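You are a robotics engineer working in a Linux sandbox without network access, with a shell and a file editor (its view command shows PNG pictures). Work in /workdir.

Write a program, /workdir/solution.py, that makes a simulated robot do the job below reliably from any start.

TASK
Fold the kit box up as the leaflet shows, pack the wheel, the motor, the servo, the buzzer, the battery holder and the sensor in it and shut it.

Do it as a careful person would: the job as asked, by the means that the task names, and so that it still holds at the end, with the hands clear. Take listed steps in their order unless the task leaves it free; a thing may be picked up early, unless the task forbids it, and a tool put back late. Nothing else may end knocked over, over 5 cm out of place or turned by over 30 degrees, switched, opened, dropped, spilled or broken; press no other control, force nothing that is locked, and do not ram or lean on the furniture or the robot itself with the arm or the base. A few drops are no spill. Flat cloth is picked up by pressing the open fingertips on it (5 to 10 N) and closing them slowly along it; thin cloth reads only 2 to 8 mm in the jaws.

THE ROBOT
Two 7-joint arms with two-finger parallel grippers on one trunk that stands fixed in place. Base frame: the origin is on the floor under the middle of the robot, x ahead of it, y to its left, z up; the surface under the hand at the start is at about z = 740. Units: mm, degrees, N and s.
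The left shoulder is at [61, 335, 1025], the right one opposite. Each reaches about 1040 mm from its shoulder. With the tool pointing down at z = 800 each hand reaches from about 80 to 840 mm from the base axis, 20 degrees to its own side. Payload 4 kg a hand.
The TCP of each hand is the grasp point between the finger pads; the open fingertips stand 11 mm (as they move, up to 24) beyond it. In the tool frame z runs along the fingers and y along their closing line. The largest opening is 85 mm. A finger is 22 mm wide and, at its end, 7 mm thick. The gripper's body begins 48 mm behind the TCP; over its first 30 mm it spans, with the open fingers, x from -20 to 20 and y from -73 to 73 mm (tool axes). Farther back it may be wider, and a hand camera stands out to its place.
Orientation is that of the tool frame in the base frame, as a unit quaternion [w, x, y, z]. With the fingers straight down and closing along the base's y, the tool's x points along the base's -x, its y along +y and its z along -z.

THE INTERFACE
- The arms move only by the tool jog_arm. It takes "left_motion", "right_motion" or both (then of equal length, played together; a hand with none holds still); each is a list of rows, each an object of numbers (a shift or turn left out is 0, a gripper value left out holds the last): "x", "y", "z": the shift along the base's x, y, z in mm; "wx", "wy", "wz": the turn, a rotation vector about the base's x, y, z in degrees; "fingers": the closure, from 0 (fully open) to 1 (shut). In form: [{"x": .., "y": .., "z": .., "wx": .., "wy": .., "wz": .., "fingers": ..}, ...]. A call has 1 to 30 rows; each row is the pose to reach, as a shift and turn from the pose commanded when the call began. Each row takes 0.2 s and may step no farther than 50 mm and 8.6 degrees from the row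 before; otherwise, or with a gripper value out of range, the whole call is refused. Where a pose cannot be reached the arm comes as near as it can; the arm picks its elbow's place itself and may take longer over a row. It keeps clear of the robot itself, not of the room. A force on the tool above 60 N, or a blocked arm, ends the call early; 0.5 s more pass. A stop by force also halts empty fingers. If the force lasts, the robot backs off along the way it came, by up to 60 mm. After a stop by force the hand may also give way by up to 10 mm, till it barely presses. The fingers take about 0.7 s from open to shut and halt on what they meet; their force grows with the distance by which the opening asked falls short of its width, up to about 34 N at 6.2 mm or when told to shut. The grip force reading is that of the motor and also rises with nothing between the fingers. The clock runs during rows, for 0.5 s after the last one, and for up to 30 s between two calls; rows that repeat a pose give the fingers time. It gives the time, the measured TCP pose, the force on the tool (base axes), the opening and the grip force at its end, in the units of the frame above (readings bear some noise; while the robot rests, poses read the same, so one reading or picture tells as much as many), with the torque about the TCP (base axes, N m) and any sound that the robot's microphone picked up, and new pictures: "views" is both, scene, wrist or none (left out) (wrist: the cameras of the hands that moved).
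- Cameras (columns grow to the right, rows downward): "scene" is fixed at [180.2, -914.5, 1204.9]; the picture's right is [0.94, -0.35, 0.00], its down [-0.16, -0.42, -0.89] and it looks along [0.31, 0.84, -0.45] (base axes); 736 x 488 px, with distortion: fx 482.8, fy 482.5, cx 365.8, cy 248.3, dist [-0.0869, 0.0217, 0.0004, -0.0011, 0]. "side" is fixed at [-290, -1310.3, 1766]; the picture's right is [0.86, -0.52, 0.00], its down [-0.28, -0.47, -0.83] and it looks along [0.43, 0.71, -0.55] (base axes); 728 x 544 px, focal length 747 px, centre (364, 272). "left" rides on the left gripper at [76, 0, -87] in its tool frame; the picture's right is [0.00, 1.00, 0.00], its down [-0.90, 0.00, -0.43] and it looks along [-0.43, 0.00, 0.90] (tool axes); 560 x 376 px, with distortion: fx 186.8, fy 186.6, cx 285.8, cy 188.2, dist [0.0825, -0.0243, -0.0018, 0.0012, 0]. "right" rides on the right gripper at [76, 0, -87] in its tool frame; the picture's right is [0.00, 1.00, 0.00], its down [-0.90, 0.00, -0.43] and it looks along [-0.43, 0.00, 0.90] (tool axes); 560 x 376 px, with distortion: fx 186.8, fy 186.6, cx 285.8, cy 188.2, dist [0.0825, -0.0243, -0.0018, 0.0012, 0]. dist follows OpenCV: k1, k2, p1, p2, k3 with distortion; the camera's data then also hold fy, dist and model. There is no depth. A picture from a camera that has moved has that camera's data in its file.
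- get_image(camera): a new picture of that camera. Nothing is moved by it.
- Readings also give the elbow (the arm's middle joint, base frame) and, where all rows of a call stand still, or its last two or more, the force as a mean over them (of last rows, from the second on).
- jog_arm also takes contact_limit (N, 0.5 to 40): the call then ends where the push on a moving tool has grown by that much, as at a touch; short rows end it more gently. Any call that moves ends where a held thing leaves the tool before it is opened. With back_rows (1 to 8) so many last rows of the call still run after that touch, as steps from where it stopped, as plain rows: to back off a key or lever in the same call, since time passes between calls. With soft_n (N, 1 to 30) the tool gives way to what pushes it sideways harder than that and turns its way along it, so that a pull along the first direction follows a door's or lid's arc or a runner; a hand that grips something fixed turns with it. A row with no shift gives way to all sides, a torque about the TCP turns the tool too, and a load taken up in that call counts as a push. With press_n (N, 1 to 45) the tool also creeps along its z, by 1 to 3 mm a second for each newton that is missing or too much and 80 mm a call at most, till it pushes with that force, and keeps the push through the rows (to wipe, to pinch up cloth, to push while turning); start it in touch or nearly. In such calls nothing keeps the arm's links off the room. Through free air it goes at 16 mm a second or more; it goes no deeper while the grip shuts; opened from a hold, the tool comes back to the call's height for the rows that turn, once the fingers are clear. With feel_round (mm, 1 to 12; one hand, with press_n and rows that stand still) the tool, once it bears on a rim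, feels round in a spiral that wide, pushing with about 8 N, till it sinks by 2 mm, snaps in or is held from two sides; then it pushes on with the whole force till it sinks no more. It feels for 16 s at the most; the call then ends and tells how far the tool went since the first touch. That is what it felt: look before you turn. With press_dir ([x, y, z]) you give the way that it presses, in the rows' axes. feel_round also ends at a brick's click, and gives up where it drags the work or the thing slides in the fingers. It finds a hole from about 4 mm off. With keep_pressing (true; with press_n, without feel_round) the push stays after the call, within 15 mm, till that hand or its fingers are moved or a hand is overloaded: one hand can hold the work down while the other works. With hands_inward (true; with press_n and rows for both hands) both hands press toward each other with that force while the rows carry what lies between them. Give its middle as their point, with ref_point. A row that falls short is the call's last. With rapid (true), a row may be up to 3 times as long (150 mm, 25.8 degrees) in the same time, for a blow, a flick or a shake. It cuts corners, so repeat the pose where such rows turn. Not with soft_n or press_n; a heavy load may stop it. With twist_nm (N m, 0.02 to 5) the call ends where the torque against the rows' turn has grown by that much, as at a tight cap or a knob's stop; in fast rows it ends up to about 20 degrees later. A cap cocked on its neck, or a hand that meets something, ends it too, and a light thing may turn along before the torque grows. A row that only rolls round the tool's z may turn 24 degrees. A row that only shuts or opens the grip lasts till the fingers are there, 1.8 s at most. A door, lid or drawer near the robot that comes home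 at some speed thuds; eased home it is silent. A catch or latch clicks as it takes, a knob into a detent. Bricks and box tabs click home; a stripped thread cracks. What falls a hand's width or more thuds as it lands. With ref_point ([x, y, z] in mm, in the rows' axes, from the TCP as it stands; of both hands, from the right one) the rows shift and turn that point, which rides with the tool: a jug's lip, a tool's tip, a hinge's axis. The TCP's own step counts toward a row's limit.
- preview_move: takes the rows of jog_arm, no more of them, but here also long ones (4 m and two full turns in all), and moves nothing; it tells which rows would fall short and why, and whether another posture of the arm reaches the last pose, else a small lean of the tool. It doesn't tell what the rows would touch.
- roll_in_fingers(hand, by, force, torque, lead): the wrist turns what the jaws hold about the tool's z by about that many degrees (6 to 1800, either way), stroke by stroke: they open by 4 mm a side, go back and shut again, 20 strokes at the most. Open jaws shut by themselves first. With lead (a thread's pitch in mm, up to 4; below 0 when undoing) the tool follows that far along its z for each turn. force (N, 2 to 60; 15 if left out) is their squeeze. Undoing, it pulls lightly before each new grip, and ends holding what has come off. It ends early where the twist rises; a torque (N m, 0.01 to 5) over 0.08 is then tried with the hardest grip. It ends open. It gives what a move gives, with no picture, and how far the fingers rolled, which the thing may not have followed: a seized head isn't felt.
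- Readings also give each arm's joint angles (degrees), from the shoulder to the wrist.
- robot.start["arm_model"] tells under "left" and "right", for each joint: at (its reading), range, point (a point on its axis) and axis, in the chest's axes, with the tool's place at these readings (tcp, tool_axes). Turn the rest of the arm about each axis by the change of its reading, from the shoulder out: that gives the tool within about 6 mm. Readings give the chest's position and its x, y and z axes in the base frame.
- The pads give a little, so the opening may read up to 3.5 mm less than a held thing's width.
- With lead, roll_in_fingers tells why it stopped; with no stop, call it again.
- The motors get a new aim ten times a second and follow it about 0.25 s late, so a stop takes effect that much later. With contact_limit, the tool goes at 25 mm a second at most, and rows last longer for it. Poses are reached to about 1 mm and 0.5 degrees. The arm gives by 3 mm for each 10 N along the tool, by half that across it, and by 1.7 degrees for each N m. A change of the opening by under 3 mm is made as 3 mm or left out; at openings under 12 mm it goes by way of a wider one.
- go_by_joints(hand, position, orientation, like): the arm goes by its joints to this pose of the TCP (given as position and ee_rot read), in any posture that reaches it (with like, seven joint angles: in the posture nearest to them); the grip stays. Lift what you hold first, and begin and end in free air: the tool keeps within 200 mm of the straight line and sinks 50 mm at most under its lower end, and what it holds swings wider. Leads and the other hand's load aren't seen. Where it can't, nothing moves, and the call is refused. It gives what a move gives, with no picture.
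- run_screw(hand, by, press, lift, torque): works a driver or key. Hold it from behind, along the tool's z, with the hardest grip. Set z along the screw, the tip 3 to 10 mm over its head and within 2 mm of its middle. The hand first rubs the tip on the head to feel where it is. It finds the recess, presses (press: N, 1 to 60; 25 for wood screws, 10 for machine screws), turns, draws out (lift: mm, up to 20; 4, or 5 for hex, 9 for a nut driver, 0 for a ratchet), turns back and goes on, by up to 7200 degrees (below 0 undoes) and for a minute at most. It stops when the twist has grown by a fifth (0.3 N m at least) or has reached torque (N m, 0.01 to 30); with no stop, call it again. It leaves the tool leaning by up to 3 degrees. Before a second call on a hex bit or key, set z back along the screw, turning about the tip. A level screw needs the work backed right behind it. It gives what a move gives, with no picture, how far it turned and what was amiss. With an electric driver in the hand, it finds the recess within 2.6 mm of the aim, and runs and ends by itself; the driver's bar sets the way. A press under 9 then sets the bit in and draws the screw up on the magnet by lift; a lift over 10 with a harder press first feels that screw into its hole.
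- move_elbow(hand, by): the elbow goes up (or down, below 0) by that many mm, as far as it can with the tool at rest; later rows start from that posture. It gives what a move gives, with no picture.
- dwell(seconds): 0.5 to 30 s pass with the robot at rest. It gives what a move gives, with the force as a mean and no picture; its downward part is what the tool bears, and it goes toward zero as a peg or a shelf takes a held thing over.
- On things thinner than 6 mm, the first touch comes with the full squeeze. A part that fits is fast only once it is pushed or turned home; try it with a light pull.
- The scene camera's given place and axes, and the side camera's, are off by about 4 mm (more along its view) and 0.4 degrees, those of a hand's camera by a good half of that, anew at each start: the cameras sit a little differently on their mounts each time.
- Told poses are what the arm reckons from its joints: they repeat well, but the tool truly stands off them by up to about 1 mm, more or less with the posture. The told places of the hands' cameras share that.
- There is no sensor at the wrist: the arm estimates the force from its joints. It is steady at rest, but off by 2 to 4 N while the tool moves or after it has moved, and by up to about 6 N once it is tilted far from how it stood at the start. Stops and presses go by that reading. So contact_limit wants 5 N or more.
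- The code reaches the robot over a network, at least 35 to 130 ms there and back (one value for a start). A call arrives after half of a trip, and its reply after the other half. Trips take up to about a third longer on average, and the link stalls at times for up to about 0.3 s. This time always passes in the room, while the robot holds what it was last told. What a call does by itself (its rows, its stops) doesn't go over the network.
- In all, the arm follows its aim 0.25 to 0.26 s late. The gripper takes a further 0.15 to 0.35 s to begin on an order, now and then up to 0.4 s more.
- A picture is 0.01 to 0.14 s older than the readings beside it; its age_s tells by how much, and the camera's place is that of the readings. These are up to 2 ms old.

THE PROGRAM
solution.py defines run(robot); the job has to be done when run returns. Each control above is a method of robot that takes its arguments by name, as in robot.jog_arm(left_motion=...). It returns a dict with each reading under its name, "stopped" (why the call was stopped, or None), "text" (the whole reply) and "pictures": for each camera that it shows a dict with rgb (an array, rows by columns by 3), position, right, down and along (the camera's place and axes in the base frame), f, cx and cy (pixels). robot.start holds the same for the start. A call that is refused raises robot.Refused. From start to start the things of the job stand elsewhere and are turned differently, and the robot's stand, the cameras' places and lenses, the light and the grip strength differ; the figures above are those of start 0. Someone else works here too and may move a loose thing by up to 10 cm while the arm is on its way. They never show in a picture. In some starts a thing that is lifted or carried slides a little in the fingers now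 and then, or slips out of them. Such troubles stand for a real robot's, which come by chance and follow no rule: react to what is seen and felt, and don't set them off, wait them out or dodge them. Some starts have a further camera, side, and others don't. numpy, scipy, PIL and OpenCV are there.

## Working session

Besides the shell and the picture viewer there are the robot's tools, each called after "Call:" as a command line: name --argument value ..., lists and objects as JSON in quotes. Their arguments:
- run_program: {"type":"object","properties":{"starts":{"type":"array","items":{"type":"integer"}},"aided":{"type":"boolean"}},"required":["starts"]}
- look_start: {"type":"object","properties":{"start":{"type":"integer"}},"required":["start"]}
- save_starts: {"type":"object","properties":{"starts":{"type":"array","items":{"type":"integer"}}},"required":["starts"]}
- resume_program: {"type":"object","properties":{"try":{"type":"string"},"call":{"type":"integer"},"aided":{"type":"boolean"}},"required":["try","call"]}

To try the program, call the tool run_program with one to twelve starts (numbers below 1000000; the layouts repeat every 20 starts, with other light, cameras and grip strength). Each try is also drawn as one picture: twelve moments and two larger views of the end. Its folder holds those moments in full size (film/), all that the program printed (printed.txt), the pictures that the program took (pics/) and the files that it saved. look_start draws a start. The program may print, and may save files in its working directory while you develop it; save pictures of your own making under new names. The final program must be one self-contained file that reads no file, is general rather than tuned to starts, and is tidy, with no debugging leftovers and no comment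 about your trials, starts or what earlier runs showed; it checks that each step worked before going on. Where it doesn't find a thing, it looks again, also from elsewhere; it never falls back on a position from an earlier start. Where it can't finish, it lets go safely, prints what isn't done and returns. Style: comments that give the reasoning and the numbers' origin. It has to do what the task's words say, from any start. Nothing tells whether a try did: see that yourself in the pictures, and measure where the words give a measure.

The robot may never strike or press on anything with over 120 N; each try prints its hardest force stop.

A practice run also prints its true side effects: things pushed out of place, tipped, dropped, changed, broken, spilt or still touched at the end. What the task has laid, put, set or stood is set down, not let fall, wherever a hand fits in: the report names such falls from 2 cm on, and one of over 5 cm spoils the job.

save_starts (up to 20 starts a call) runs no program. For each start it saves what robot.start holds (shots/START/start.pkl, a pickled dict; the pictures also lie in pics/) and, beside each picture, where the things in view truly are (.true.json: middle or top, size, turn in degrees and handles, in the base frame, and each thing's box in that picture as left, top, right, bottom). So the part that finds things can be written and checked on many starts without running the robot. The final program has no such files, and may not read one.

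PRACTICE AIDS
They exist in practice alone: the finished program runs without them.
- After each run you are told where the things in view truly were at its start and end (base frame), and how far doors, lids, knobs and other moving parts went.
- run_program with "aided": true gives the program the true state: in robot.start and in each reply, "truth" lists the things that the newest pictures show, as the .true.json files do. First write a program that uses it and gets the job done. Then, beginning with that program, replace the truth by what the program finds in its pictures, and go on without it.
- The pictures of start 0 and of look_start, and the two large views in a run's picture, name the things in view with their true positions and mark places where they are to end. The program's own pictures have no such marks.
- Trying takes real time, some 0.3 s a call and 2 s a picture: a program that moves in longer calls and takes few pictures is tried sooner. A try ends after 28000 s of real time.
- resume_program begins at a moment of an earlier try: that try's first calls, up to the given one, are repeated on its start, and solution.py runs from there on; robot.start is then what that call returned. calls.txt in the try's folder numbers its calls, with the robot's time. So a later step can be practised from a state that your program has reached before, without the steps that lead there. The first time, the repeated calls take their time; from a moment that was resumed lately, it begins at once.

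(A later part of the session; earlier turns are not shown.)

Call:
run_program --starts '[11,15,19,20,21,22,23,24,25,28]' --aided true

```text
start 11: the program ran to its end; ended at 1162 s after 483 calls; force stops 0; side effects: none; picture: runs/082_start11/film.png
truly, at the start (base frame, mm): kit box middle [477.0, -133.0, 741.0], turned 159.0 degrees; wheel middle [500.0, 188.0, 758.0], turned 130.0 degrees; kit box inside top [476.0, -135.0, 743.0], turned 159.0 degrees; motor middle [570.0, 248.0, 760.0], turned -138.0 degrees; servo middle [519.0, 309.0, 759.0], turned -143.0 degrees; buzzer middle [447.0, 253.0, 758.0], turned -145.0 degrees; battery holder middle [644.0, 310.0, 758.0], turned -142.0 degrees; sensor middle [593.0, 371.0, 758.0], turned -137.0 degrees; goods board middle [551.0, 284.0, 744.0], turned 130.0 degrees; kit box right side middle [362.0, -90.0, 741.0], turned to 0.0 degrees (shut 90.0, open 0.0); kit box right front ear middle [404.0, 20.0, 741.0], turned to -0.0 degrees (shut 90.0, open 0.0); kit box front wall middle [519.0, -23.0, 741.0], turned to -0.0 degrees (shut 90.0, open 0.0); kit box wall top middle [530.0, 5.0, 741.0], turned to -0.0 degrees (shut 90.0, open 0.0); kit box right back ear middle [320.0, -199.0, 741.0], turned to 0.0 degrees (shut 90.0, open 0.0); kit box inner wall middle [540.0, 32.0, 741.0], turned to -0.0 degrees (shut 90.0, open 0.0); kit box back wall middle [435.0, -244.0, 741.0], turned to -0.0 degrees (shut 90.0, open 0.0)
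truly, at the end (base frame, mm): kit box middle [461.0, -200.0, 741.0], turned 179.0 degrees; wheel middle [405.0, -223.0, 752.0], turned 144.0 degrees; kit box inside top [461.0, -201.0, 743.0], turned 179.0 degrees; motor middle [464.0, -166.0, 754.0], turned -91.0 degrees; servo middle [513.0, -228.0, 753.0], turned 179.0 degrees; buzzer middle [419.0, -154.0, 752.0], turned 90.0 degrees; battery holder middle [461.0, -240.0, 752.0], turned 88.0 degrees; sensor middle [508.0, -158.0, 752.0], turned -91.0 degrees; kit box right lid wing middle [369.0, -202.0, 773.0], turned to 90.1 degrees (shut 90.0, open 0.0); kit box right side middle [364.0, -198.0, 768.0], turned to 89.5 degrees (shut 90.0, open 0.0); kit box lid middle [461.0, -207.0, 793.0], turned to 93.0 degrees (shut 90.0, open 0.0); kit box right back ear middle [392.0, -287.0, 768.0], turned to 89.5 degrees (shut 90.0, open 0.0); kit box right front ear middle [395.0, -110.0, 768.0], turned to 89.6 degrees (shut 90.0, open 0.0); kit box wall top middle [462.0, -111.0, 794.0], turned to 92.1 degrees (shut 90.0, open 0.0); kit box back wall middle [459.0, -292.0, 768.0], turned to 87.7 degrees (shut 90.0, open 0.0); kit box lid flap middle [462.0, -120.0, 770.0], turned to 86.8 degrees (shut 90.0, open 0.0)
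truly, parts that move: kit box right side turns from 90 (shut) to 0 (open) degrees: 0 at the start, 0 to 148.5 on the way, 89.5 at the end; kit box right front ear turns from 90 (shut) to 0 (open) degrees: -0 at the start, -34.8 to 148.4 on the way, 89.6 at the end; kit box front wall turns from 90 (shut) to 0 (open) degrees: -0 at the start, -0 to 90.5 on the way, 89.5 at the end; kit box wall top turns from 90 (shut) to 0 (open) degrees: -0 at the start, -0.5 to 97.7 on the way, 92.1 at the end; kit box right back ear turns from 90 (shut) to 0 (open) degrees: 0 at the start, -34.7 to 147.7 on the way, 89.5 at the end; kit box inner wall turns from 90 (shut) to 0 (open) degrees: -0 at the start, -1 to 108.9 on the way, 87.1 at the end; kit box back wall turns from 90 (shut) to 0 (open) degrees: -0 at the start, -1 to 90.5 on the way, 87.7 at the end; kit box left back ear turns from 90 (shut) to 0 (open) degrees: 0 at the start, -47.2 to 147.6 on the way, 89.5 at the end

start 15: the program ran to its end; ended at 1141 s after 501 calls; force stops 0; side effects: none; picture: runs/082_start15/film.png
truly, at the start (base frame, mm): kit box middle [412.0, -80.0, 741.0], turned -164.0 degrees; wheel middle [518.0, 267.0, 758.0], turned -90.0 degrees; kit box inside top [413.0, -82.0, 743.0], turned -164.0 degrees; motor middle [427.0, 265.0, 760.0], turned 2.0 degrees; servo middle [427.0, 186.0, 759.0], turned -3.0 degrees; buzzer middle [518.0, 183.0, 758.0], turned -5.0 degrees; battery holder middle [330.0, 264.0, 758.0], turned -2.0 degrees; sensor middle [330.0, 184.0, 758.0], turned 3.0 degrees; goods board middle [418.0, 225.0, 744.0], turned -90.0 degrees; kit box front wall middle [380.0, 34.0, 741.0], turned to -0.0 degrees (shut 90.0, open 0.0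); kit box right side middle [294.0, -114.0, 741.0], turned to 0.0 degrees (shut 90.0, open 0.0); kit box wall top middle [371.0, 62.0, 741.0], turned to -0.0 degrees (shut 90.0, open 0.0); kit box right front ear middle [262.0, -1.0, 741.0], turned to -0.0 degrees (shut 90.0, open 0.0); kit box inner wall middle [363.0, 91.0, 741.0], turned to -0.0 degrees (shut 90.0, open 0.0); kit box left side middle [531.0, -46.0, 741.0], turned to 0.0 degrees (shut 90.0, open 0.0); kit box back wall middle [445.0, -194.0, 741.0], turned to -0.0 degrees (shut 90.0, open 0.0)
truly, at the end (base frame, mm): kit box middle [458.0, -199.0, 741.0], turned 180.0 degrees; wheel middle [404.0, -224.0, 752.0], turned -180.0 degrees; kit box inside top [458.0, -201.0, 743.0], turned 180.0 degrees; motor middle [462.0, -163.0, 754.0], turned -90.0 degrees; servo middle [512.0, -225.0, 753.0], turned 0.0 degrees; buzzer middle [416.0, -153.0, 752.0], turned -89.0 degrees; battery holder middle [458.0, -239.0, 752.0], turned -90.0 degrees; sensor middle [505.0, -156.0, 752.0], turned -90.0 degrees; kit box right lid wing middle [366.0, -202.0, 773.0], turned to 90.9 degrees (shut 90.0, open 0.0); kit box right side middle [361.0, -199.0, 768.0], turned to 89.7 degrees (shut 90.0, open 0.0); kit box lid middle [458.0, -206.0, 794.0], turned to 92.8 degrees (shut 90.0, open 0.0); kit box right back ear middle [390.0, -287.0, 768.0], turned to 89.5 degrees (shut 90.0, open 0.0); kit box right front ear middle [391.0, -110.0, 768.0], turned to 89.6 degrees (shut 90.0, open 0.0); kit box wall top middle [458.0, -110.0, 794.0], turned to 94.2 degrees (shut 90.0, open 0.0); kit box back wall middle [458.0, -292.0, 768.0], turned to 87.6 degrees (shut 90.0, open 0.0); kit box lid flap middle [458.0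, -119.0, 771.0], turned to 87.0 degrees (shut 90.0, open 0.0)
truly, parts that move: kit box front wall turns from 90 (shut) to 0 (open) degrees: -0 at the start, -0 to 90.5 on the way, 89.5 at the end; kit box right side turns from 90 (shut) to 0 (open) degrees: 0 at the start, 0 to 147.9 on the way, 89.7 at the end; kit box wall top turns from 90 (shut) to 0 (open) degrees: -0 at the start, -0 to 97.4 on the way, 94.2 at the end; kit box right front ear turns from 90 (shut) to 0 (open) degrees: -0 at the start, -32 to 147.7 on the way, 89.6 at the end; kit box inner wall turns from 90 (shut) to 0 (open) degrees: -0 at the start, -0.5 to 108.5 on the way, 85 at the end; kit box left side turns from 90 (shut) to 0 (open) degrees: 0 at the start, 0 to 152.9 on the way, 89.8 at the end; kit box back wall turns from 90 (shut) to 0 (open) degrees: -0 at the start, -0.8 to 90.5 on the way, 87.6 at the end; kit box right back ear turns from 90 (shut) to 0 (open) degrees: 0 at the start, -31.9 to 147.4 on the way, 89.5 at the end

start 19: the program ran to its end; ended at 1155 s after 502 calls; force stops 0; side effects: none; picture: runs/082_start19/film.png
truly, at the start (base frame, mm): kit box middle [419.0, -126.0, 741.0], turned -168.0 degrees; wheel middle [415.0, 381.0, 758.0], turned -16.0 degrees; kit box inside top [419.0, -128.0, 743.0], turned -168.0 degrees; motor middle [393.0, 292.0, 760.0], turned 76.0 degrees; servo middle [469.0, 270.0, 759.0], turned 71.0 degrees; buzzer middle [496.0, 358.0, 758.0], turned 69.0 degrees; battery holder middle [367.0, 199.0, 758.0], turned 72.0 degrees; sensor middle [444.0, 177.0, 758.0], turned 77.0 degrees; goods board middle [429.0, 273.0, 744.0], turned -16.0 degrees; kit box front wall middle [395.0,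 -10.0, 741.0], turned to -0.0 degrees (shut 90.0, open 0.0); kit box wall top middle [389.0, 19.0, 741.0], turned to -0.0 degrees (shut 90.0, open 0.0); kit box inner wall middle [383.0, 48.0, 741.0], turned to -0.0 degrees (shut 90.0, open 0.0); kit box right front ear middle [274.0, -36.0, 741.0], turned to -0.0 degrees (shut 90.0, open 0.0); kit box right side middle [298.0, -151.0, 741.0], turned to 0.0 degrees (shut 90.0, open 0.0); kit box left front ear middle [515.0, 14.0, 741.0], turned to -0.0 degrees (shut 90.0, open 0.0); kit box left side middle [539.0, -101.0, 741.0], turned to 0.0 degrees (shut 90.0, open 0.0)
truly, at the end (base frame, mm): kit box middle [458.0, -197.0, 741.0], turned 180.0 degrees; wheel middle [403.0, -221.0, 752.0], turned -1.0 degrees; kit box inside top [458.0, -199.0, 743.0], turned 180.0 degrees; motor middle [461.0, -160.0, 754.0], turned 89.0 degrees; servo middle [511.0, -224.0, 753.0], turned 0.0 degrees; buzzer middle [415.0, -151.0, 752.0], turned 89.0 degrees; battery holder middle [457.0, -238.0, 752.0], turned 90.0 degrees; sensor middle [506.0, -154.0, 752.0], turned 90.0 degrees; kit box right lid wing middle [366.0, -201.0, 773.0], turned to 92.5 degrees (shut 90.0, open 0.0); kit box right side middle [361.0, -197.0, 768.0], turned to 89.6 degrees (shut 90.0, open 0.0); kit box lid middle [458.0, -205.0, 793.0], turned to 93.0 degrees (shut 90.0, open 0.0); kit box right back ear middle [390.0, -286.0, 768.0], turned to 89.5 degrees (shut 90.0, open 0.0); kit box right front ear middle [390.0, -109.0, 768.0], turned to 89.6 degrees (shut 90.0, open 0.0); kit box wall top middle [458.0, -109.0, 794.0], turned to 92.7 degrees (shut 90.0, open 0.0); kit box back wall middle [457.0, -290.0, 768.0], turned to 87.7 degrees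 (shut 90.0, open 0.0); kit box lid flap middle [458.0, -117.0, 770.0], turned to 86.7 degrees (shut 90.0, open 0.0)
truly, parts that move: kit box front wall turns from 90 (shut) to 0 (open) degrees: -0 at the start, -0 to 90.5 on the way, 89.5 at the end; kit box wall top turns from 90 (shut) to 0 (open) degrees: -0 at the start, -0 to 97.1 on the way, 92.7 at the end; kit box inner wall turns from 90 (shut) to 0 (open) degrees: -0 at the start, -0.3 to 109.2 on the way, 86.5 at the end; kit box right front ear turns from 90 (shut) to 0 (open) degrees: -0 at the start, -35.9 to 147.6 on the way, 89.6 at the end; kit box right side turns from 90 (shut) to 0 (open) degrees: 0 at the start, 0 to 148.8 on the way, 89.6 at the end; kit box left front ear turns from 90 (shut) to 0 (open) degrees: -0 at the start, -54.2 to 148.5 on the way, 89.6 at the end; kit box left side turns from 90 (shut) to 0 (open) degrees: 0 at the start, 0 to 153.7 on the way, 89.8 at the end; kit box back wall turns from 90 (shut) to 0 (open) degrees: -0 at the start, -0.3 to 90.5 on the way, 87.7 at the end

start 20: the program ran to its end; ended at 1177 s after 501 calls; force stops 0; side effects: none; picture: runs/082_start20/film.png
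truly, at the start (base frame, mm): kit box middle [449.0, -160.0, 741.0], turned 172.0 degrees; wheel middle [654.0, 232.0, 758.0], turned -114.0 degrees; kit box inside top [449.0, -162.0, 743.0], turned 172.0 degrees; motor middle [569.0, 266.0, 760.0], turned -22.0 degrees; servo middle [537.0, 194.0, 759.0], turned -27.0 degrees; buzzer middle [620.0, 155.0, 758.0], turned -29.0 degrees; battery holder middle [481.0, 305.0, 758.0], turned -26.0 degrees; sensor middle [449.0, 231.0, 758.0], turned -21.0 degrees; goods board middle [545.0, 233.0, 744.0], turned -114.0 degrees; kit box front wall middle [465.0, -43.0, 741.0], turned to -0.0 degrees (shut 90.0, open 0.0); kit box wall top middle [469.0, -14.0, 741.0], turned to -0.0 degrees (shut 90.0, open 0.0); kit box inner wall middle [473.0, 16.0, 741.0], turned to -0.0 degrees (shut 90.0, open 0.0); kit box right front ear middle [343.0, -28.0, 741.0], turned to -0.0 degrees (shut 90.0, open 0.0); kit box left front ear middle [586.0, -60.0, 741.0], turned to -0.0 degrees (shut 90.0, open 0.0); kit box right side middle [327.0, -144.0, 741.0], turned to 0.0 degrees (shut 90.0, open 0.0); kit box left side middle [571.0, -177.0, 741.0], turned to 0.0 degrees (shut 90.0, open 0.0)
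truly, at the end (base frame, mm): kit box middle [459.0, -199.0, 741.0], turned -180.0 degrees; wheel middle [405.0, -225.0, 752.0], turned -143.0 degrees; kit box inside top [459.0, -201.0, 743.0], turned -180.0 degrees; motor middle [463.0, -165.0, 754.0], turned -90.0 degrees; servo middle [513.0, -226.0, 753.0], turned 0.0 degrees; buzzer middle [417.0, -153.0, 752.0], turned -91.0 degrees; battery holder middle [459.0, -239.0, 752.0], turned -90.0 degrees; sensor middle [506.0, -157.0, 752.0], turned -89.0 degrees; kit box right lid wing middle [367.0, -203.0, 773.0], turned to 90.5 degrees (shut 90.0, open 0.0); kit box right side middle [362.0, -200.0, 768.0], turned to 89.5 degrees (shut 90.0, open 0.0); kit box lid middle [459.0, -206.0, 794.0], turned to 93.0 degrees (shut 90.0, open 0.0); kit box right back ear middle [392.0, -288.0, 768.0], turned to 89.5 degrees (shut 90.0, open 0.0); kit box right front ear middle [391.0, -111.0, 768.0], turned to 89.6 degrees (shut 90.0, open 0.0); kit box wall top middle [458.0, -111.0, 794.0], turned to 92.6 degrees (shut 90.0, open 0.0); kit box back wall middle [459.0, -292.0, 768.0], turned to 87.7 degrees (shut 90.0, open 0.0); kit box lid flap middle [459.0, -119.0, 771.0], turned to 86.8 degrees (shut 90.0, open 0.0)
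truly, parts that move: kit box front wall turns from 90 (shut) to 0 (open) degrees: -0 at the start, -0 to 90.5 on the way, 89.5 at the end; kit box wall top turns from 90 (shut) to 0 (open) degrees: -0 at the start, -0 to 97.5 on the way, 92.6 at the end; kit box inner wall turns from 90 (shut) to 0 (open) degrees: -0 at the start, -0.3 to 108.5 on the way, 86.6 at the end; kit box right front ear turns from 90 (shut) to 0 (open) degrees: -0 at the start, -28 to 148 on the way, 89.6 at the end; kit box left front ear turns from 90 (shut) to 0 (open) degrees: -0 at the start, -50.8 to 147.8 on the way, 89.6 at the end; kit box right side turns from 90 (shut) to 0 (open) degrees: 0 at the start, 0 to 147 on the way, 89.5 at the end; kit box left side turns from 90 (shut) to 0 (open) degrees: 0 at the start, 0 to 152.7 on the way, 89.6 at the end; kit box back wall turns from 90 (shut) to 0 (open) degrees: -0 at the start, -0 to 90.5 on the way, 87.7 at the end

start 21: the program ran to its end; ended at 1183 s after 521 calls; force stops 0; side effects: none; picture: runs/082_start21/film.png
truly, at the start (base frame, mm): kit box middle [423.0, -122.0, 741.0], turned 162.0 degrees; wheel middle [346.0, 313.0, 758.0], turned 53.0 degrees; kit box inside top [422.0, -124.0, 743.0], turned 162.0 degrees; motor middle [420.0, 260.0, 760.0], turned 145.0 degrees; servo middle [468.0, 323.0, 759.0], turned 140.0 degrees; buzzer middle [396.0, 381.0, 758.0], turned 138.0 degrees; battery holder middle [497.0, 202.0, 758.0], turned 141.0 degrees; sensor middle [545.0, 267.0, 758.0], turned 146.0 degrees; kit box right front ear middle [341.0, 27.0, 741.0], turned to -0.0 degrees (shut 90.0, open 0.0); kit box front wall middle [459.0, -9.0, 741.0], turned to -0.0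 degrees (shut 90.0, open 0.0); kit box wall top middle [468.0, 19.0, 741.0], turned to -0.0 degrees (shut 90.0, open 0.0); kit box right side middle [305.0, -85.0, 741.0], turned to 0.0 degrees (shut 90.0, open 0.0); kit box inner wall middle [476.0, 47.0, 741.0], turned to -0.0 degrees (shut 90.0, open 0.0); kit box left front ear middle [576.0, -47.0, 741.0], turned to -0.0 degrees (shut 90.0, open 0.0); goods board middle [451.0, 287.0, 744.0], turned 53.0 degrees; kit box right back ear middle [270.0, -197.0, 741.0], turned to 0.0 degrees (shut 90.0, open 0.0)
truly, at the end (base frame, mm): kit box middle [460.0, -198.0, 741.0], turned -179.0 degrees; wheel middle [407.0, -224.0, 752.0], turned -43.0 degrees; kit box inside top [460.0, -199.0, 743.0], turned -179.0 degrees; motor middle [464.0, -158.0, 754.0], turned 91.0 degrees; servo middle [514.0, -224.0, 753.0], turned 1.0 degrees; buzzer middle [417.0, -151.0, 752.0], turned 93.0 degrees; battery holder middle [461.0, -237.0, 752.0], turned 91.0 degrees; sensor middle [507.0, -153.0, 752.0], turned 91.0 degrees; kit box right lid wing middle [368.0, -203.0, 773.0], turned to 90.3 degrees (shut 90.0, open 0.0); kit box right side middle [363.0, -199.0, 768.0], turned to 89.7 degrees (shut 90.0, open 0.0); kit box lid middle [460.0, -205.0, 794.0], turned to 92.9 degrees (shut 90.0, open 0.0); kit box right back ear middle [394.0, -287.0, 768.0], turned to 89.5 degrees (shut 90.0, open 0.0); kit box right front ear middle [391.0, -110.0, 768.0], turned to 89.6 degrees (shut 90.0, open 0.0); kit box wall top middle [459.0, -109.0, 794.0], turned to 93.6 degrees (shut 90.0, open 0.0); kit box back wall middle [461.0, -290.0, 768.0], turned to 87.6 degrees (shut 90.0, open 0.0); kit box lid flap middle [459.0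, -117.0, 771.0], turned to 86.8 degrees (shut 90.0, open 0.0)
truly, parts that move: kit box right front ear turns from 90 (shut) to 0 (open) degrees: -0 at the start, -36.8 to 148.1 on the way, 89.6 at the end; kit box front wall turns from 90 (shut) to 0 (open) degrees: -0 at the start, -0 to 90.6 on the way, 89.5 at the end; kit box wall top turns from 90 (shut) to 0 (open) degrees: -0 at the start, -0.3 to 98.4 on the way, 93.6 at the end; kit box right side turns from 90 (shut) to 0 (open) degrees: 0 at the start, 0 to 149 on the way, 89.7 at the end; kit box inner wall turns from 90 (shut) to 0 (open) degrees: -0 at the start, -0.7 to 109.1 on the way, 85.6 at the end; kit box left front ear turns from 90 (shut) to 0 (open) degrees: -0 at the start, -56 to 148.3 on the way, 89.6 at the end; kit box right back ear turns from 90 (shut) to 0 (open) degrees: 0 at the start, -36.7 to 147.7 on the way, 89.5 at the end; kit box back wall turns from 90 (shut) to 0 (open) degrees: -0 at the start, -0.7 to 90.5 on the way, 87.6 at the end

start 22: the program ran to its end; ended at 1215 s after 522 calls; force stops 0; side effects: none; picture: runs/082_start22/film.png
truly, at the start (base frame, mm): kit box middle [467.0, -45.0, 741.0], turned 165.0 degrees; wheel middle [394.0, 265.0, 758.0], turned 97.0 degrees; kit box inside top [467.0, -47.0, 743.0], turned 165.0 degrees; motor middle [484.0, 279.0, 760.0], turned -171.0 degrees; servo middle [475.0, 357.0, 759.0], turned -176.0 degrees; buzzer middle [383.0, 348.0, 758.0], turned -178.0 degrees; battery holder middle [580.0, 291.0, 758.0], turned -175.0 degrees; sensor middle [570.0, 370.0, 758.0], turned -170.0 degrees; kit box right side middle [349.0, -13.0, 741.0], turned to 0.0 degrees (shut 90.0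, open 0.0); kit box right front ear middle [380.0, 101.0, 741.0], turned to -0.0 degrees (shut 90.0, open 0.0); kit box right back ear middle [318.0, -126.0, 741.0], turned to 0.0 degrees (shut 90.0, open 0.0); kit box front wall middle [499.0, 69.0, 741.0], turned to -0.0 degrees (shut 90.0, open 0.0); kit box wall top middle [507.0, 97.0, 741.0], turned to -0.0 degrees (shut 90.0, open 0.0); kit box back wall middle [436.0, -159.0, 741.0], turned to -0.0 degrees (shut 90.0, open 0.0); kit box inner wall middle [515.0, 126.0, 741.0], turned to -0.0 degrees (shut 90.0, open 0.0); kit box left side middle [586.0, -78.0, 741.0], turned to 0.0 degrees (shut 90.0, open 0.0)
truly, at the end (base frame, mm): kit box middle [459.0, -195.0, 741.0], turned -180.0 degrees; wheel middle [406.0, -221.0, 752.0], turned 0.0 degrees; kit box inside top [459.0, -197.0, 743.0], turned -180.0 degrees; motor middle [463.0, -157.0, 754.0], turned 91.0 degrees; servo middle [512.0, -221.0, 753.0], turned -179.0 degrees; buzzer middle [418.0, -148.0, 752.0], turned 89.0 degrees; battery holder middle [460.0, -236.0, 752.0], turned 90.0 degrees; sensor middle [506.0, -151.0, 752.0], turned 90.0 degrees; kit box right lid wing middle [367.0, -200.0, 773.0], turned to 89.2 degrees (shut 90.0, open 0.0); kit box right side middle [362.0, -196.0, 768.0], turned to 89.8 degrees (shut 90.0, open 0.0); kit box lid middle [459.0, -202.0, 794.0], turned to 92.8 degrees (shut 90.0, open 0.0); kit box right back ear middle [392.0, -284.0, 768.0], turned to 89.5 degrees (shut 90.0, open 0.0); kit box back wall middle [460.0, -288.0, 768.0], turned to 87.6 degrees (shut 90.0, open 0.0); kit box right front ear middle [391.0, -107.0, 768.0], turned to 89.6 degrees (shut 90.0, open 0.0); kit box wall top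 middle [458.0, -107.0, 794.0], turned to 94.6 degrees (shut 90.0, open 0.0); kit box lid flap middle [458.0, -115.0, 771.0], turned to 87.0 degrees (shut 90.0, open 0.0)
truly, parts that move: kit box right side turns from 90 (shut) to 0 (open) degrees: 0 at the start, 0 to 147.2 on the way, 89.8 at the end; kit box right front ear turns from 90 (shut) to 0 (open) degrees: -0 at the start, -28.9 to 147.5 on the way, 89.6 at the end; kit box right back ear turns from 90 (shut) to 0 (open) degrees: 0 at the start, -28.9 to 147.7 on the way, 89.5 at the end; kit box front wall turns from 90 (shut) to 0 (open) degrees: -0 at the start, -0 to 90.6 on the way, 89.5 at the end; kit box wall top turns from 90 (shut) to 0 (open) degrees: -0 at the start, -0 to 98.3 on the way, 94.6 at the end; kit box back wall turns from 90 (shut) to 0 (open) degrees: -0 at the start, -0.2 to 90.5 on the way, 87.6 at the end; kit box inner wall turns from 90 (shut) to 0 (open) degrees: -0 at the start, -0.6 to 108.8 on the way, 84.6 at the end; kit box left side turns from 90 (shut) to 0 (open) degrees: 0 at the start, 0 to 153.4 on the way, 89.9 at the end

start 23: the program ran to its end; ended at 1114 s after 488 calls; force stops 0; side effects: none; picture: runs/082_start23/film.png
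truly, at the start (base frame, mm): kit box middle [512.0, -100.0, 741.0], turned -167.0 degrees; wheel middle [406.0, 249.0, 758.0], turned 89.0 degrees; kit box inside top [512.0, -101.0, 743.0], turned -167.0 degrees; motor middle [497.0, 249.0, 760.0], turned -179.0 degrees; servo middle [499.0, 328.0, 759.0], turned 176.0 degrees; buzzer middle [407.0, 333.0, 758.0], turned 174.0 degrees; battery holder middle [594.0, 248.0, 758.0], turned 177.0 degrees; sensor middle [595.0, 328.0, 758.0], turned -178.0 degrees; kit box right front ear middle [366.0, -12.0, 741.0], turned to -0.0 degrees (shut 90.0, open 0.0); goods board middle [506.0, 289.0, 744.0], turned 89.0 degrees; kit box front wall middle [486.0, 16.0, 741.0], turned to -0.0 degrees (shut 90.0, open 0.0); kit box wall top middle [479.0, 45.0, 741.0], turned to -0.0 degrees (shut 90.0, open 0.0); kit box right side middle [392.0, -127.0, 741.0], turned to 0.0 degrees (shut 90.0, open 0.0); kit box inner wall middle [473.0, 73.0, 741.0], turned to -0.0 degrees (shut 90.0, open 0.0); kit box left front ear middle [606.0, 42.0, 741.0], turned to -0.0 degrees (shut 90.0, open 0.0); kit box right back ear middle [418.0, -242.0, 741.0], turned to 0.0 degrees (shut 90.0, open 0.0)
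truly, at the end (base frame, mm): kit box middle [460.0, -193.0, 741.0], turned -179.0 degrees; wheel middle [406.0, -218.0, 752.0], turned 73.0 degrees; kit box inside top [460.0, -194.0, 743.0], turned -179.0 degrees; motor middle [463.0, -155.0, 754.0], turned 91.0 degrees; servo middle [514.0, -218.0, 753.0], turned -179.0 degrees; buzzer middle [417.0, -146.0, 752.0], turned 92.0 degrees; kit box right lid wing middle [368.0, -198.0, 773.0], turned to 88.6 degrees (shut 90.0, open 0.0); kit box right side middle [364.0, -194.0, 768.0], turned to 89.4 degrees (shut 90.0, open 0.0); kit box lid middle [460.0, -200.0, 794.0], turned to 92.9 degrees (shut 90.0, open 0.0); kit box right back ear middle [394.0, -282.0, 768.0], turned to 89.6 degrees (shut 90.0, open 0.0); kit box right front ear middle [392.0, -105.0, 768.0], turned to 89.6 degrees (shut 90.0, open 0.0); kit box wall top middle [459.0, -104.0, 795.0], turned to 88.5 degrees (shut 90.0, open 0.0); kit box back wall middle [462.0, -285.0, 768.0], turned to 87.7 degrees (shut 90.0, open 0.0); kit box lid flap middle [459.0, -112.0, 771.0], turned to 86.9 degrees (shut 90.0, open 0.0); kit box inner wall middle [459.0, -108.0, 769.0], turned to 90.7 degrees (shut 90.0, open 0.0); kit box front wall middle [459.0, -101.0, 768.0], turned to 89.5 degrees (shut 90.0, open 0.0)
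truly, parts that move: kit box right front ear turns from 90 (shut) to 0 (open) degrees: -0 at the start, -27.9 to 147.9 on the way, 89.6 at the end; kit box front wall turns from 90 (shut) to 0 (open) degrees: -0 at the start, -0 to 90.5 on the way, 89.5 at the end; kit box wall top turns from 90 (shut) to 0 (open) degrees: -0 at the start, -0 to 98.4 on the way, 88.5 at the end; kit box right side turns from 90 (shut) to 0 (open) degrees: 0 at the start, 0 to 146.9 on the way, 89.4 at the end; kit box inner wall turns from 90 (shut) to 0 (open) degrees: -0 at the start, -0.2 to 109.2 on the way, 90.7 at the end; kit box left front ear turns from 90 (shut) to 0 (open) degrees: -0 at the start, -38.2 to 148 on the way, 89.6 at the end; kit box right back ear turns from 90 (shut) to 0 (open) degrees: 0 at the start, -27.9 to 148.1 on the way, 89.6 at the end; kit box back wall turns from 90 (shut) to 0 (open) degrees: -0 at the start, -0.1 to 90.5 on the way, 87.7 at the end

start 24: the program ran to its end; ended at 1123 s after 488 calls; force stops 0; side effects: none; picture: runs/082_start24/film.png
truly, at the start (base frame, mm): kit box middle [517.0, -138.0, 741.0], turned 178.0 degrees; wheel middle [622.0, 240.0, 758.0], turned -112.0 degrees; kit box inside top [517.0, -139.0, 743.0], turned 178.0 degrees; motor middle [536.0, 271.0, 760.0], turned -20.0 degrees; servo middle [507.0, 198.0, 759.0], turned -25.0 degrees; buzzer middle [591.0, 162.0, 758.0], turned -27.0 degrees; battery holder middle [446.0, 307.0, 758.0], turned -24.0 degrees; sensor middle [417.0, 232.0, 758.0], turned -19.0 degrees; kit box back wall middle [514.0, -256.0, 741.0], turned to -0.0 degrees (shut 90.0, open 0.0); kit box left side middle [640.0, -141.0, 741.0], turned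 to 0.0 degrees (shut 90.0, open 0.0); goods board middle [513.0, 237.0, 744.0], turned -112.0 degrees; kit box front wall middle [521.0, -19.0, 741.0], turned to -0.0 degrees (shut 90.0, open 0.0); kit box right side middle [394.0, -134.0, 741.0], turned to 0.0 degrees (shut 90.0, open 0.0); kit box wall top middle [522.0, 10.0, 741.0], turned to -0.0 degrees (shut 90.0, open 0.0); kit box left back ear middle [637.0, -259.0, 741.0], turned to 0.0 degrees (shut 90.0, open 0.0); kit box right back ear middle [391.0, -252.0, 741.0], turned to 0.0 degrees (shut 90.0, open 0.0)
truly, at the end (base frame, mm): kit box middle [456.0, -196.0, 741.0], turned 180.0 degrees; wheel middle [401.0, -220.0, 752.0], turned 142.0 degrees; kit box inside top [456.0, -198.0, 743.0], turned 180.0 degrees; motor middle [460.0, -161.0, 754.0], turned -91.0 degrees; servo middle [509.0, -223.0, 753.0], turned 0.0 degrees; buzzer middle [415.0, -150.0, 752.0], turned -92.0 degrees; kit box right lid wing middle [366.0, -200.0, 772.0], turned to 94.0 degrees (shut 90.0, open 0.0); kit box right side middle [359.0, -196.0, 768.0], turned to 89.6 degrees (shut 90.0, open 0.0); kit box lid middle [456.0, -203.0, 793.0], turned to 93.1 degrees (shut 90.0, open 0.0); kit box right back ear middle [388.0, -284.0, 768.0], turned to 89.5 degrees (shut 90.0, open 0.0); kit box right front ear middle [389.0, -107.0, 768.0], turned to 89.6 degrees (shut 90.0, open 0.0); kit box back wall middle [455.0, -289.0, 768.0], turned to 87.7 degrees (shut 90.0, open 0.0); kit box wall top middle [457.0, -108.0, 794.0], turned to 93.7 degrees (shut 90.0, open 0.0); kit box lid flap middle [457.0, -116.0, 770.0], turned to 86.6 degrees (shut 90.0, open 0.0); kit box inner wall middle [457.0, -112.0, 768.0], turned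 to 85.5 degrees (shut 90.0, open 0.0); kit box front wall middle [457.0, -105.0, 768.0], turned to 89.5 degrees (shut 90.0, open 0.0)
truly, parts that move: kit box back wall turns from 90 (shut) to 0 (open) degrees: -0 at the start, -1.2 to 90.5 on the way, 87.7 at the end; kit box left side turns from 90 (shut) to 0 (open) degrees: 0 at the start, 0 to 150.9 on the way, 89.7 at the end; kit box front wall turns from 90 (shut) to 0 (open) degrees: -0 at the start, -0 to 90.6 on the way, 89.5 at the end; kit box right side turns from 90 (shut) to 0 (open) degrees: 0 at the start, 0 to 148.7 on the way, 89.6 at the end; kit box wall top turns from 90 (shut) to 0 (open) degrees: -0 at the start, -0 to 98.4 on the way, 93.7 at the end; kit box left back ear turns from 90 (shut) to 0 (open) degrees: 0 at the start, -44 to 148.4 on the way, 89.5 at the end; kit box right back ear turns from 90 (shut) to 0 (open) degrees: 0 at the start, -35.3 to 147.6 on the way, 89.5 at the end; kit box lid turns from 90 (shut) to 0 (open) degrees: 0 at the start, -0.4 to 93.1 on the way, 93.1 at the end

start 25: the program ran to its end; ended at 1171 s after 518 calls; force stops 0; side effects: none; picture: runs/082_start25/film.png
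truly, at the start (base frame, mm): kit box middle [447.0, -119.0, 741.0], turned 173.0 degrees; wheel middle [591.0, 248.0, 758.0], turned -94.0 degrees; kit box inside top [447.0, -121.0, 743.0], turned 173.0 degrees; motor middle [500.0, 252.0, 760.0], turned -2.0 degrees; servo middle [494.0, 173.0, 759.0], turned -7.0 degrees; buzzer middle [585.0, 164.0, 758.0], turned -9.0 degrees; battery holder middle [403.0, 259.0, 758.0], turned -6.0 degrees; sensor middle [398.0, 179.0, 758.0], turned -1.0 degrees; kit box left side middle [570.0, -133.0, 741.0], turned to 0.0 degrees (shut 90.0, open 0.0); kit box left back ear middle [556.0, -250.0, 741.0], turned to 0.0 degrees (shut 90.0, open 0.0); kit box left front ear middle [583.0, -16.0, 741.0], turned to -0.0 degrees (shut 90.0, open 0.0); kit box back wall middle [434.0, -236.0, 741.0], turned to -0.0 degrees (shut 90.0, open 0.0); kit box front wall middle [461.0, -1.0, 741.0], turned to -0.0 degrees (shut 90.0, open 0.0); box leaflet middle [780.0, -189.0, 873.0], turned -93.0 degrees; kit box wall top middle [464.0, 28.0, 741.0], turned to -0.0 degrees (shut 90.0, open 0.0); goods board middle [488.0, 213.0, 744.0], turned -94.0 degrees
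truly, at the end (base frame, mm): kit box middle [457.0, -195.0, 741.0], turned 180.0 degrees; wheel middle [403.0, -220.0, 752.0], turned -109.0 degrees; kit box inside top [457.0, -197.0, 743.0], turned 180.0 degrees; motor middle [461.0, -158.0, 754.0], turned -90.0 degrees; servo middle [511.0, -222.0, 753.0], turned 0.0 degrees; buzzer middle [415.0, -150.0, 752.0], turned -93.0 degrees; battery holder middle [459.0, -237.0, 752.0], turned -90.0 degrees; sensor middle [505.0, -154.0, 752.0], turned -90.0 degrees; kit box right lid wing middle [366.0, -199.0, 773.0], turned to 90.9 degrees (shut 90.0, open 0.0); kit box right side middle [361.0, -195.0, 768.0], turned to 89.6 degrees (shut 90.0, open 0.0); kit box lid middle [457.0, -202.0, 794.0], turned to 92.9 degrees (shut 90.0, open 0.0); kit box right back ear middle [390.0, -284.0, 768.0], turned to 89.5 degrees (shut 90.0, open 0.0); kit box right front ear middle [390.0, -107.0, 768.0], turned to 89.6 degrees (shut 90.0, open 0.0); kit box wall top middle [458.0, -107.0, 794.0], turned to 93.0 degrees (shut 90.0, open 0.0); kit box back wall middle [457.0, -288.0, 768.0], turned to 87.6 degrees (shut 90.0, open 0.0); kit box lid flap middle [458.0, -115.0, 771.0], turned to 86.8 degrees (shut 90.0, open 0.0)
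truly, parts that move: kit box left side turns from 90 (shut) to 0 (open) degrees: 0 at the start, 0 to 154 on the way, 90 at the end; kit box left back ear turns from 90 (shut) to 0 (open) degrees: 0 at the start, -55.1 to 147.9 on the way, 89.5 at the end; kit box left front ear turns from 90 (shut) to 0 (open) degrees: -0 at the start, -55.2 to 147.8 on the way, 89.6 at the end; kit box back wall turns from 90 (shut) to 0 (open) degrees: -0 at the start, -0 to 90.5 on the way, 87.6 at the end; kit box front wall turns from 90 (shut) to 0 (open) degrees: -0 at the start, -0 to 90.6 on the way, 89.5 at the end; kit box wall top turns from 90 (shut) to 0 (open) degrees: -0 at the start, -0.2 to 98.4 on the way, 93 at the end; kit box right back ear turns from 90 (shut) to 0 (open) degrees: 0 at the start, -33.3 to 147.8 on the way, 89.5 at the end; kit box right side turns from 90 (shut) to 0 (open) degrees: 0 at the start, 0 to 148.2 on the way, 89.6 at the end

start 28: the program ran to its end; ended at 1124 s after 487 calls; force stops 0; side effects: none; picture: runs/082_start28/film.png
truly, at the start (base frame, mm): kit box middle [527.0, -113.0, 741.0], turned -175.0 degrees; wheel middle [414.0, 268.0, 758.0], turned 69.0 degrees; kit box inside top [527.0, -115.0, 743.0], turned -175.0 degrees; motor middle [500.0, 237.0, 760.0], turned 161.0 degrees; servo middle [528.0, 311.0, 759.0], turned 156.0 degrees; buzzer middle [443.0, 346.0, 758.0], turned 154.0 degrees; battery holder middle [590.0, 203.0, 758.0], turned 157.0 degrees; sensor middle [618.0, 278.0, 758.0], turned 162.0 degrees; kit box back wall middle [537.0, -231.0, 741.0], turned to -0.0 degrees (shut 90.0, open 0.0); kit box left side middle [650.0, -103.0, 741.0], turned to 0.0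 degrees (shut 90.0, open 0.0); kit box front wall middle [518.0, 5.0, 741.0], turned to -0.0 degrees (shut 90.0, open 0.0); kit box right side middle [405.0, -123.0, 741.0], turned to 0.0 degrees (shut 90.0, open 0.0); kit box wall top middle [515.0, 35.0, 741.0], turned to -0.0 degrees (shut 90.0, open 0.0); kit box left back ear middle [660.0, -220.0, 741.0], turned to 0.0 degrees (shut 90.0, open 0.0); kit box right back ear middle [414.0, -240.0, 741.0], turned to 0.0 degrees (shut 90.0, open 0.0); kit box left front ear middle [640.0, 14.0, 741.0], turned to -0.0 degrees (shut 90.0, open 0.0)
truly, at the end (base frame, mm): kit box middle [460.0, -198.0, 741.0], turned 180.0 degrees; wheel middle [407.0, -222.0, 752.0], turned -36.0 degrees; kit box inside top [460.0, -200.0, 743.0], turned 180.0 degrees; motor middle [465.0, -160.0, 754.0], turned 90.0 degrees; servo middle [514.0, -225.0, 753.0], turned 180.0 degrees; buzzer middle [419.0, -152.0, 752.0], turned 89.0 degrees; battery holder middle [461.0, -238.0, 752.0], turned 91.0 degrees; sensor middle [507.0, -154.0, 752.0], turned 90.0 degrees; kit box right lid wing middle [367.0, -202.0, 774.0], turned to 88.0 degrees (shut 90.0, open 0.0); kit box right side middle [363.0, -198.0, 768.0], turned to 89.7 degrees (shut 90.0, open 0.0); kit box lid middle [460.0, -205.0, 794.0], turned to 92.5 degrees (shut 90.0, open 0.0); kit box right back ear middle [392.0, -286.0, 768.0], turned to 89.5 degrees (shut 90.0, open 0.0); kit box right front ear middle [392.0, -109.0, 768.0], turned to 89.6 degrees (shut 90.0, open 0.0); kit box wall top middle [460.0, -109.0, 794.0], turned to 93.7 degrees (shut 90.0, open 0.0); kit box back wall middle [460.0, -291.0, 768.0], turned to 87.6 degrees (shut 90.0, open 0.0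); kit box lid flap middle [460.0, -118.0, 772.0], turned to 87.2 degrees (shut 90.0, open 0.0)
truly, parts that move: kit box back wall turns from 90 (shut) to 0 (open) degrees: -0 at the start, -0.4 to 90.5 on the way, 87.6 at the end; kit box left side turns from 90 (shut) to 0 (open) degrees: 0 at the start, 0 to 149.7 on the way, 89.7 at the end; kit box front wall turns from 90 (shut) to 0 (open) degrees: -0 at the start, -0 to 90.6 on the way, 89.5 at the end; kit box right side turns from 90 (shut) to 0 (open) degrees: 0 at the start, 0 to 147.9 on the way, 89.7 at the end; kit box wall top turns from 90 (shut) to 0 (open) degrees: -0 at the start, -0.5 to 98.4 on the way, 93.7 at the end; kit box left back ear turns from 90 (shut) to 0 (open) degrees: 0 at the start, -39.1 to 147.5 on the way, 89.5 at the end; kit box right back ear turns from 90 (shut) to 0 (open) degrees: 0 at the start, -31.9 to 148.1 on the way, 89.5 at the end; kit box left front ear turns from 90 (shut) to 0 (open) degrees: -0 at the start, -39.1 to 148.1 on the way, 89.6 at the end
```

```bash
cd /workdir; ./sm | grep -v ' touch ' | cut -c1-170; for d in runs/082*; do echo $d $(grep touch $d/log.txt | grep -v STOP | awk '{print $3"/"$4}'); done
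```

```text
=== 082_start11
[ear++] look 117 463,-138,-8.6 d[-0.4, -1.1, -0.1] err[-1.3, -1.5, 0.4] q0.54
[roll] look 185 463,-140,-8.6 d[-0.0, -0.1, -0.0] err[-1.0, -3.3, 0.4] q0.70 front=79/90 top=99/90 inner=86/90
[pack-ser] NOTE 383 left hand OOR joint 4 at its end; short by 11.0 mm and 0.0 degrees)
[pack-sen] gap 430 15.6
[pack-sen] short 434 7.7 limit 6
[pack-sen] elbow 361.9
[finished] # finished 483 1161.3 1107
=== 082_start15
[frontup] elbow 356.0
[crease] look 184 436,-136,0.7 d[0.0, 0.0, 0.0] err[1.3, 0.6, -0.3] q0.85 front=32/29 top=52/52 (inner 5)
[pack-bat] see 351 mot r280 0.20 [422.0, 266.0] g9 err[-5.5, 0.9],2 z9 tilt0
[finished] # finished 501 1140.6 1101
=== 082_start19
[frontup] elbow 349.1
[pack-whe] elbow 374.2
[pack-buz] elbow 354.2
[pack-sen] short 454 5.1 limit 6
[finished] # finished 502 1155.3 1139
=== 082_start20
[find] elbow 425.2
[aim] elbow 425.2
[roll] look 204 452,-148,-5.3 d[-0.0, 0.0, 0.0] err[-0.0, -0.4, -0.3] q0.78 front=80/90 top=98/89 inner=86/90
[pack-ser] NOTE 402 left hand OOR joint 4 at its end; short by 11.0 mm and 0.0 degrees)
[finished] # finished 501 1176.7 1118
=== 082_start21
[ear++] look 136 444,-142,-9.0 d[-0.4, -0.7, 0.0] err[-0.4, -1.4, 0.0] q0.52
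[roll] look 205 444,-143,-8.9 d[0.0, 0.3, 0.0] err[-0.0, -1.2, 0.1] q0.71 front=80/90 top=98/91 inner=86/88
[pack-ser] gap 398 35.6
[pack-ser] STOP 399 stopped in row 1 (left hand): the held thing left the tool; the commanded pose is now the measured one
[pack-ser] gap 400 0.0
[pack-ser] see 404 ser r100 NONE -0.27 ([471.0, 315.0, 759.0], 0)
[pack-buz] elbow 369.1
[pack-sen] short 473 5.3 limit 6
[finished] # finished 521 1182.8 1127
=== 082_start22
[frontup] elbow 354.0
[roll] look 188 449,-122,-5.1 d[-0.0, 0.2, 0.0] err[0.2, -0.7, -0.1] q0.77 front=80/90 top=98/90 inner=86/89
[pack-bat] short 347 6.2 limit 6
[pack-whe] STOP 365 stopped in row 12 (left hand): the held thing left the tool; the commanded pose is now the measured one
[pack-whe] gap 366 0.0
[pack-whe] see 370 whe r100 NONE -0.32 ([429.0, 120.0, 749.0], 0)
[pack-ser] elbow 356.1
[pack-mot] STOP 418 stopped in row 11 (left hand): the held thing left the tool; the commanded pose is now the measured one
[pack-mot] gap 419 0.0
[pack-mot] see 423 mot r100 NONE -0.17 ([473.0, 71.0, 751.0], 0)
[pack-buz] elbow 349.9
[pack-sen] elbow 362.9
[finished] # finished 522 1214.9 1181
=== 082_start23
[frontup] elbow 358.1
[roll] look 188 465,-135,2.3 d[0.0, -0.0, -0.0] err[0.1, -0.8, 0.3] q0.81 front=89/90 top=96/86 inner=86/93
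[back] look 195 463,-135,2.5 d[-2.0, 0.1, 0.2] err[-0.9, 0.2, 0.5] q0.87 (top 86) (inner 93)
[back] look 204 463,-136,2.6 d[0.3, -1.1, 0.1] err[-0.6, -0.9, 0.6] q0.96 (top 87)
[back] look 219 463,-135,2.6 d[0.0, -0.0, -0.0] err[-1.6, -1.0, 0.6] q0.87 back=43 lid=27/56 (top 87)
[pack-bat] STOP 330 stopped in row 3 (left hand): the held thing left the tool; the commanded pose is now the measured one
[pack-buz] elbow 342.0
[finished] # finished 488 1113.8 1069
=== 082_start24
[frontup] elbow 343.0
[roll] look 188 468,-141,-1.8 d[0.0, -0.0, 0.0] err[0.2, -0.8, 0.2] q0.86 front=89/90 top=101/91 inner=87/88
[pack-bat] STOP 330 stopped in row 3 (left hand): the held thing left the tool; the commanded pose is now the measured one
[pack-ser] NOTE 388 left hand OOR joint 4 at its end; short by 11.0 mm and 0.0 degrees)
[finished] # finished 488 1123.1 1138
=== 082_start25
[frontup] elbow 351.1
[pack-mot] STOP 414 stopped in row 12 (left hand): the held thing left the tool; the commanded pose is now the measured one
[pack-mot] gap 415 0.0
[pack-mot] see 419 mot r100 NONE -0.19 ([504.0, 44.0, 751.0], 0)
[pack-mot] short 434 7.1 limit 6
[finished] # finished 518 1170.5 1138
=== 082_start28
[frontup] elbow 346.0
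[roll] look 186 468,-137,-0.3 d[0.0, -0.1, 0.0] err[0.4, -0.7, -0.3] q0.74 front=80/90 top=96/85 inner=85/94
[back] look 193 467,-137,-0.2 d[-1.6, -0.3, 0.1] err[-0.2, -1.1, -0.2] q0.92 (top 85) (inner 94)
[pack-buz] elbow 350.3
[finished] # finished 487 1124.3 1105
runs/082_start11 -1.2/F6 -1.6/F7 2.0/F11 -0.8/F8
runs/082_start15 -1.5/F8 -1.4/F6 0.9/F11 -0.4/F8
runs/082_start19 -1.1/F7 -1.3/F12 1.1/F9 -0.8/F9
runs/082_start20 -0.8/F6 -1.5/F11 0.4/F9 -0.5/F9
runs/082_start21 -1.3/F5 -1.3/F9 0.8/F8 -0.5/F11
runs/082_start22 -1.8/F5 -1.5/F8 0.8/F11 -0.9/F7
runs/082_start23 -1.1/F6 -1.6/F7 1.1/F10 -1.0/F8
runs/082_start24 -1.6/F7 -0.6/F7 1.1/F9 -1.7/F5
runs/082_start25 -1.5/F7 -0.9/F8 1.6/F11 -0.8/F5
runs/082_start28 -1.0/F6 -1.7/F6 0.4/F8 -0.7/F6
```

```bash
cd /workdir; ls; ls v | head -50; ls dev; ls runs/082_start22 runs/082_start22/film; grep -l -i leaflet -r runs/*/printed.txt 2>/dev/null | head
```

```text
__pycache__
dev
lg
mk
mkd
pics
runs
shots
sm
solution.py
src
src_057
start0
v
a.png
b.png
c.png
cands.pkl
goods.png
m.png
m0.png
m1.png
o.png
res.pkl
c1.py
c2.py
c3.py
c4.py
c5.py
c6.py
dbg.py
dry.py
dry2.py
e1.py
e10.py
e11.py
e12.py
e13.py
e14.py
e15.py
e16.py
e17.py
e18.py
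e19.py
e2.py
e20.py
e21.py
e22.py
e23.py
e24.py
e25.py
e3.py
e4.py
e5.py
e6.py
e7.py
e8.py
e9.py
ed.py
fu.sh
h1.py
h2.py
lib0.py
lib1.py
lib2.py
lib3.py
lib4.py
lk.py
mkat.py
mont.py
o1.py
off.py
p1.py
p10.py
p11.py
p12.py
p13.py
p2.py
p3.py
p4.py
p5.py
p6.py
p7.py
p8.py
p9.py
pk.py
reach.py
s1.py
t1.py
t2.py
t3.py
t4.py
t5.py
t6.py
tr.py
vis.py
vs.py
vt.py
runs/082_start22:
calls.txt
film
film.png
log.txt
looks.pkl
parts.pkl
pics
printed.txt
shut.pkl
solution.py
states.pkl

runs/082_start22/film:
00_0s.png
01_58s.png
02_95s.png
03_145s.png
04_208s.png
05_291s.png
06_408s.png
07_563s.png
08_773s.png
09_915s.png
10_1070s.png
11_1215s.png
runs/002_start12/printed.txt
```

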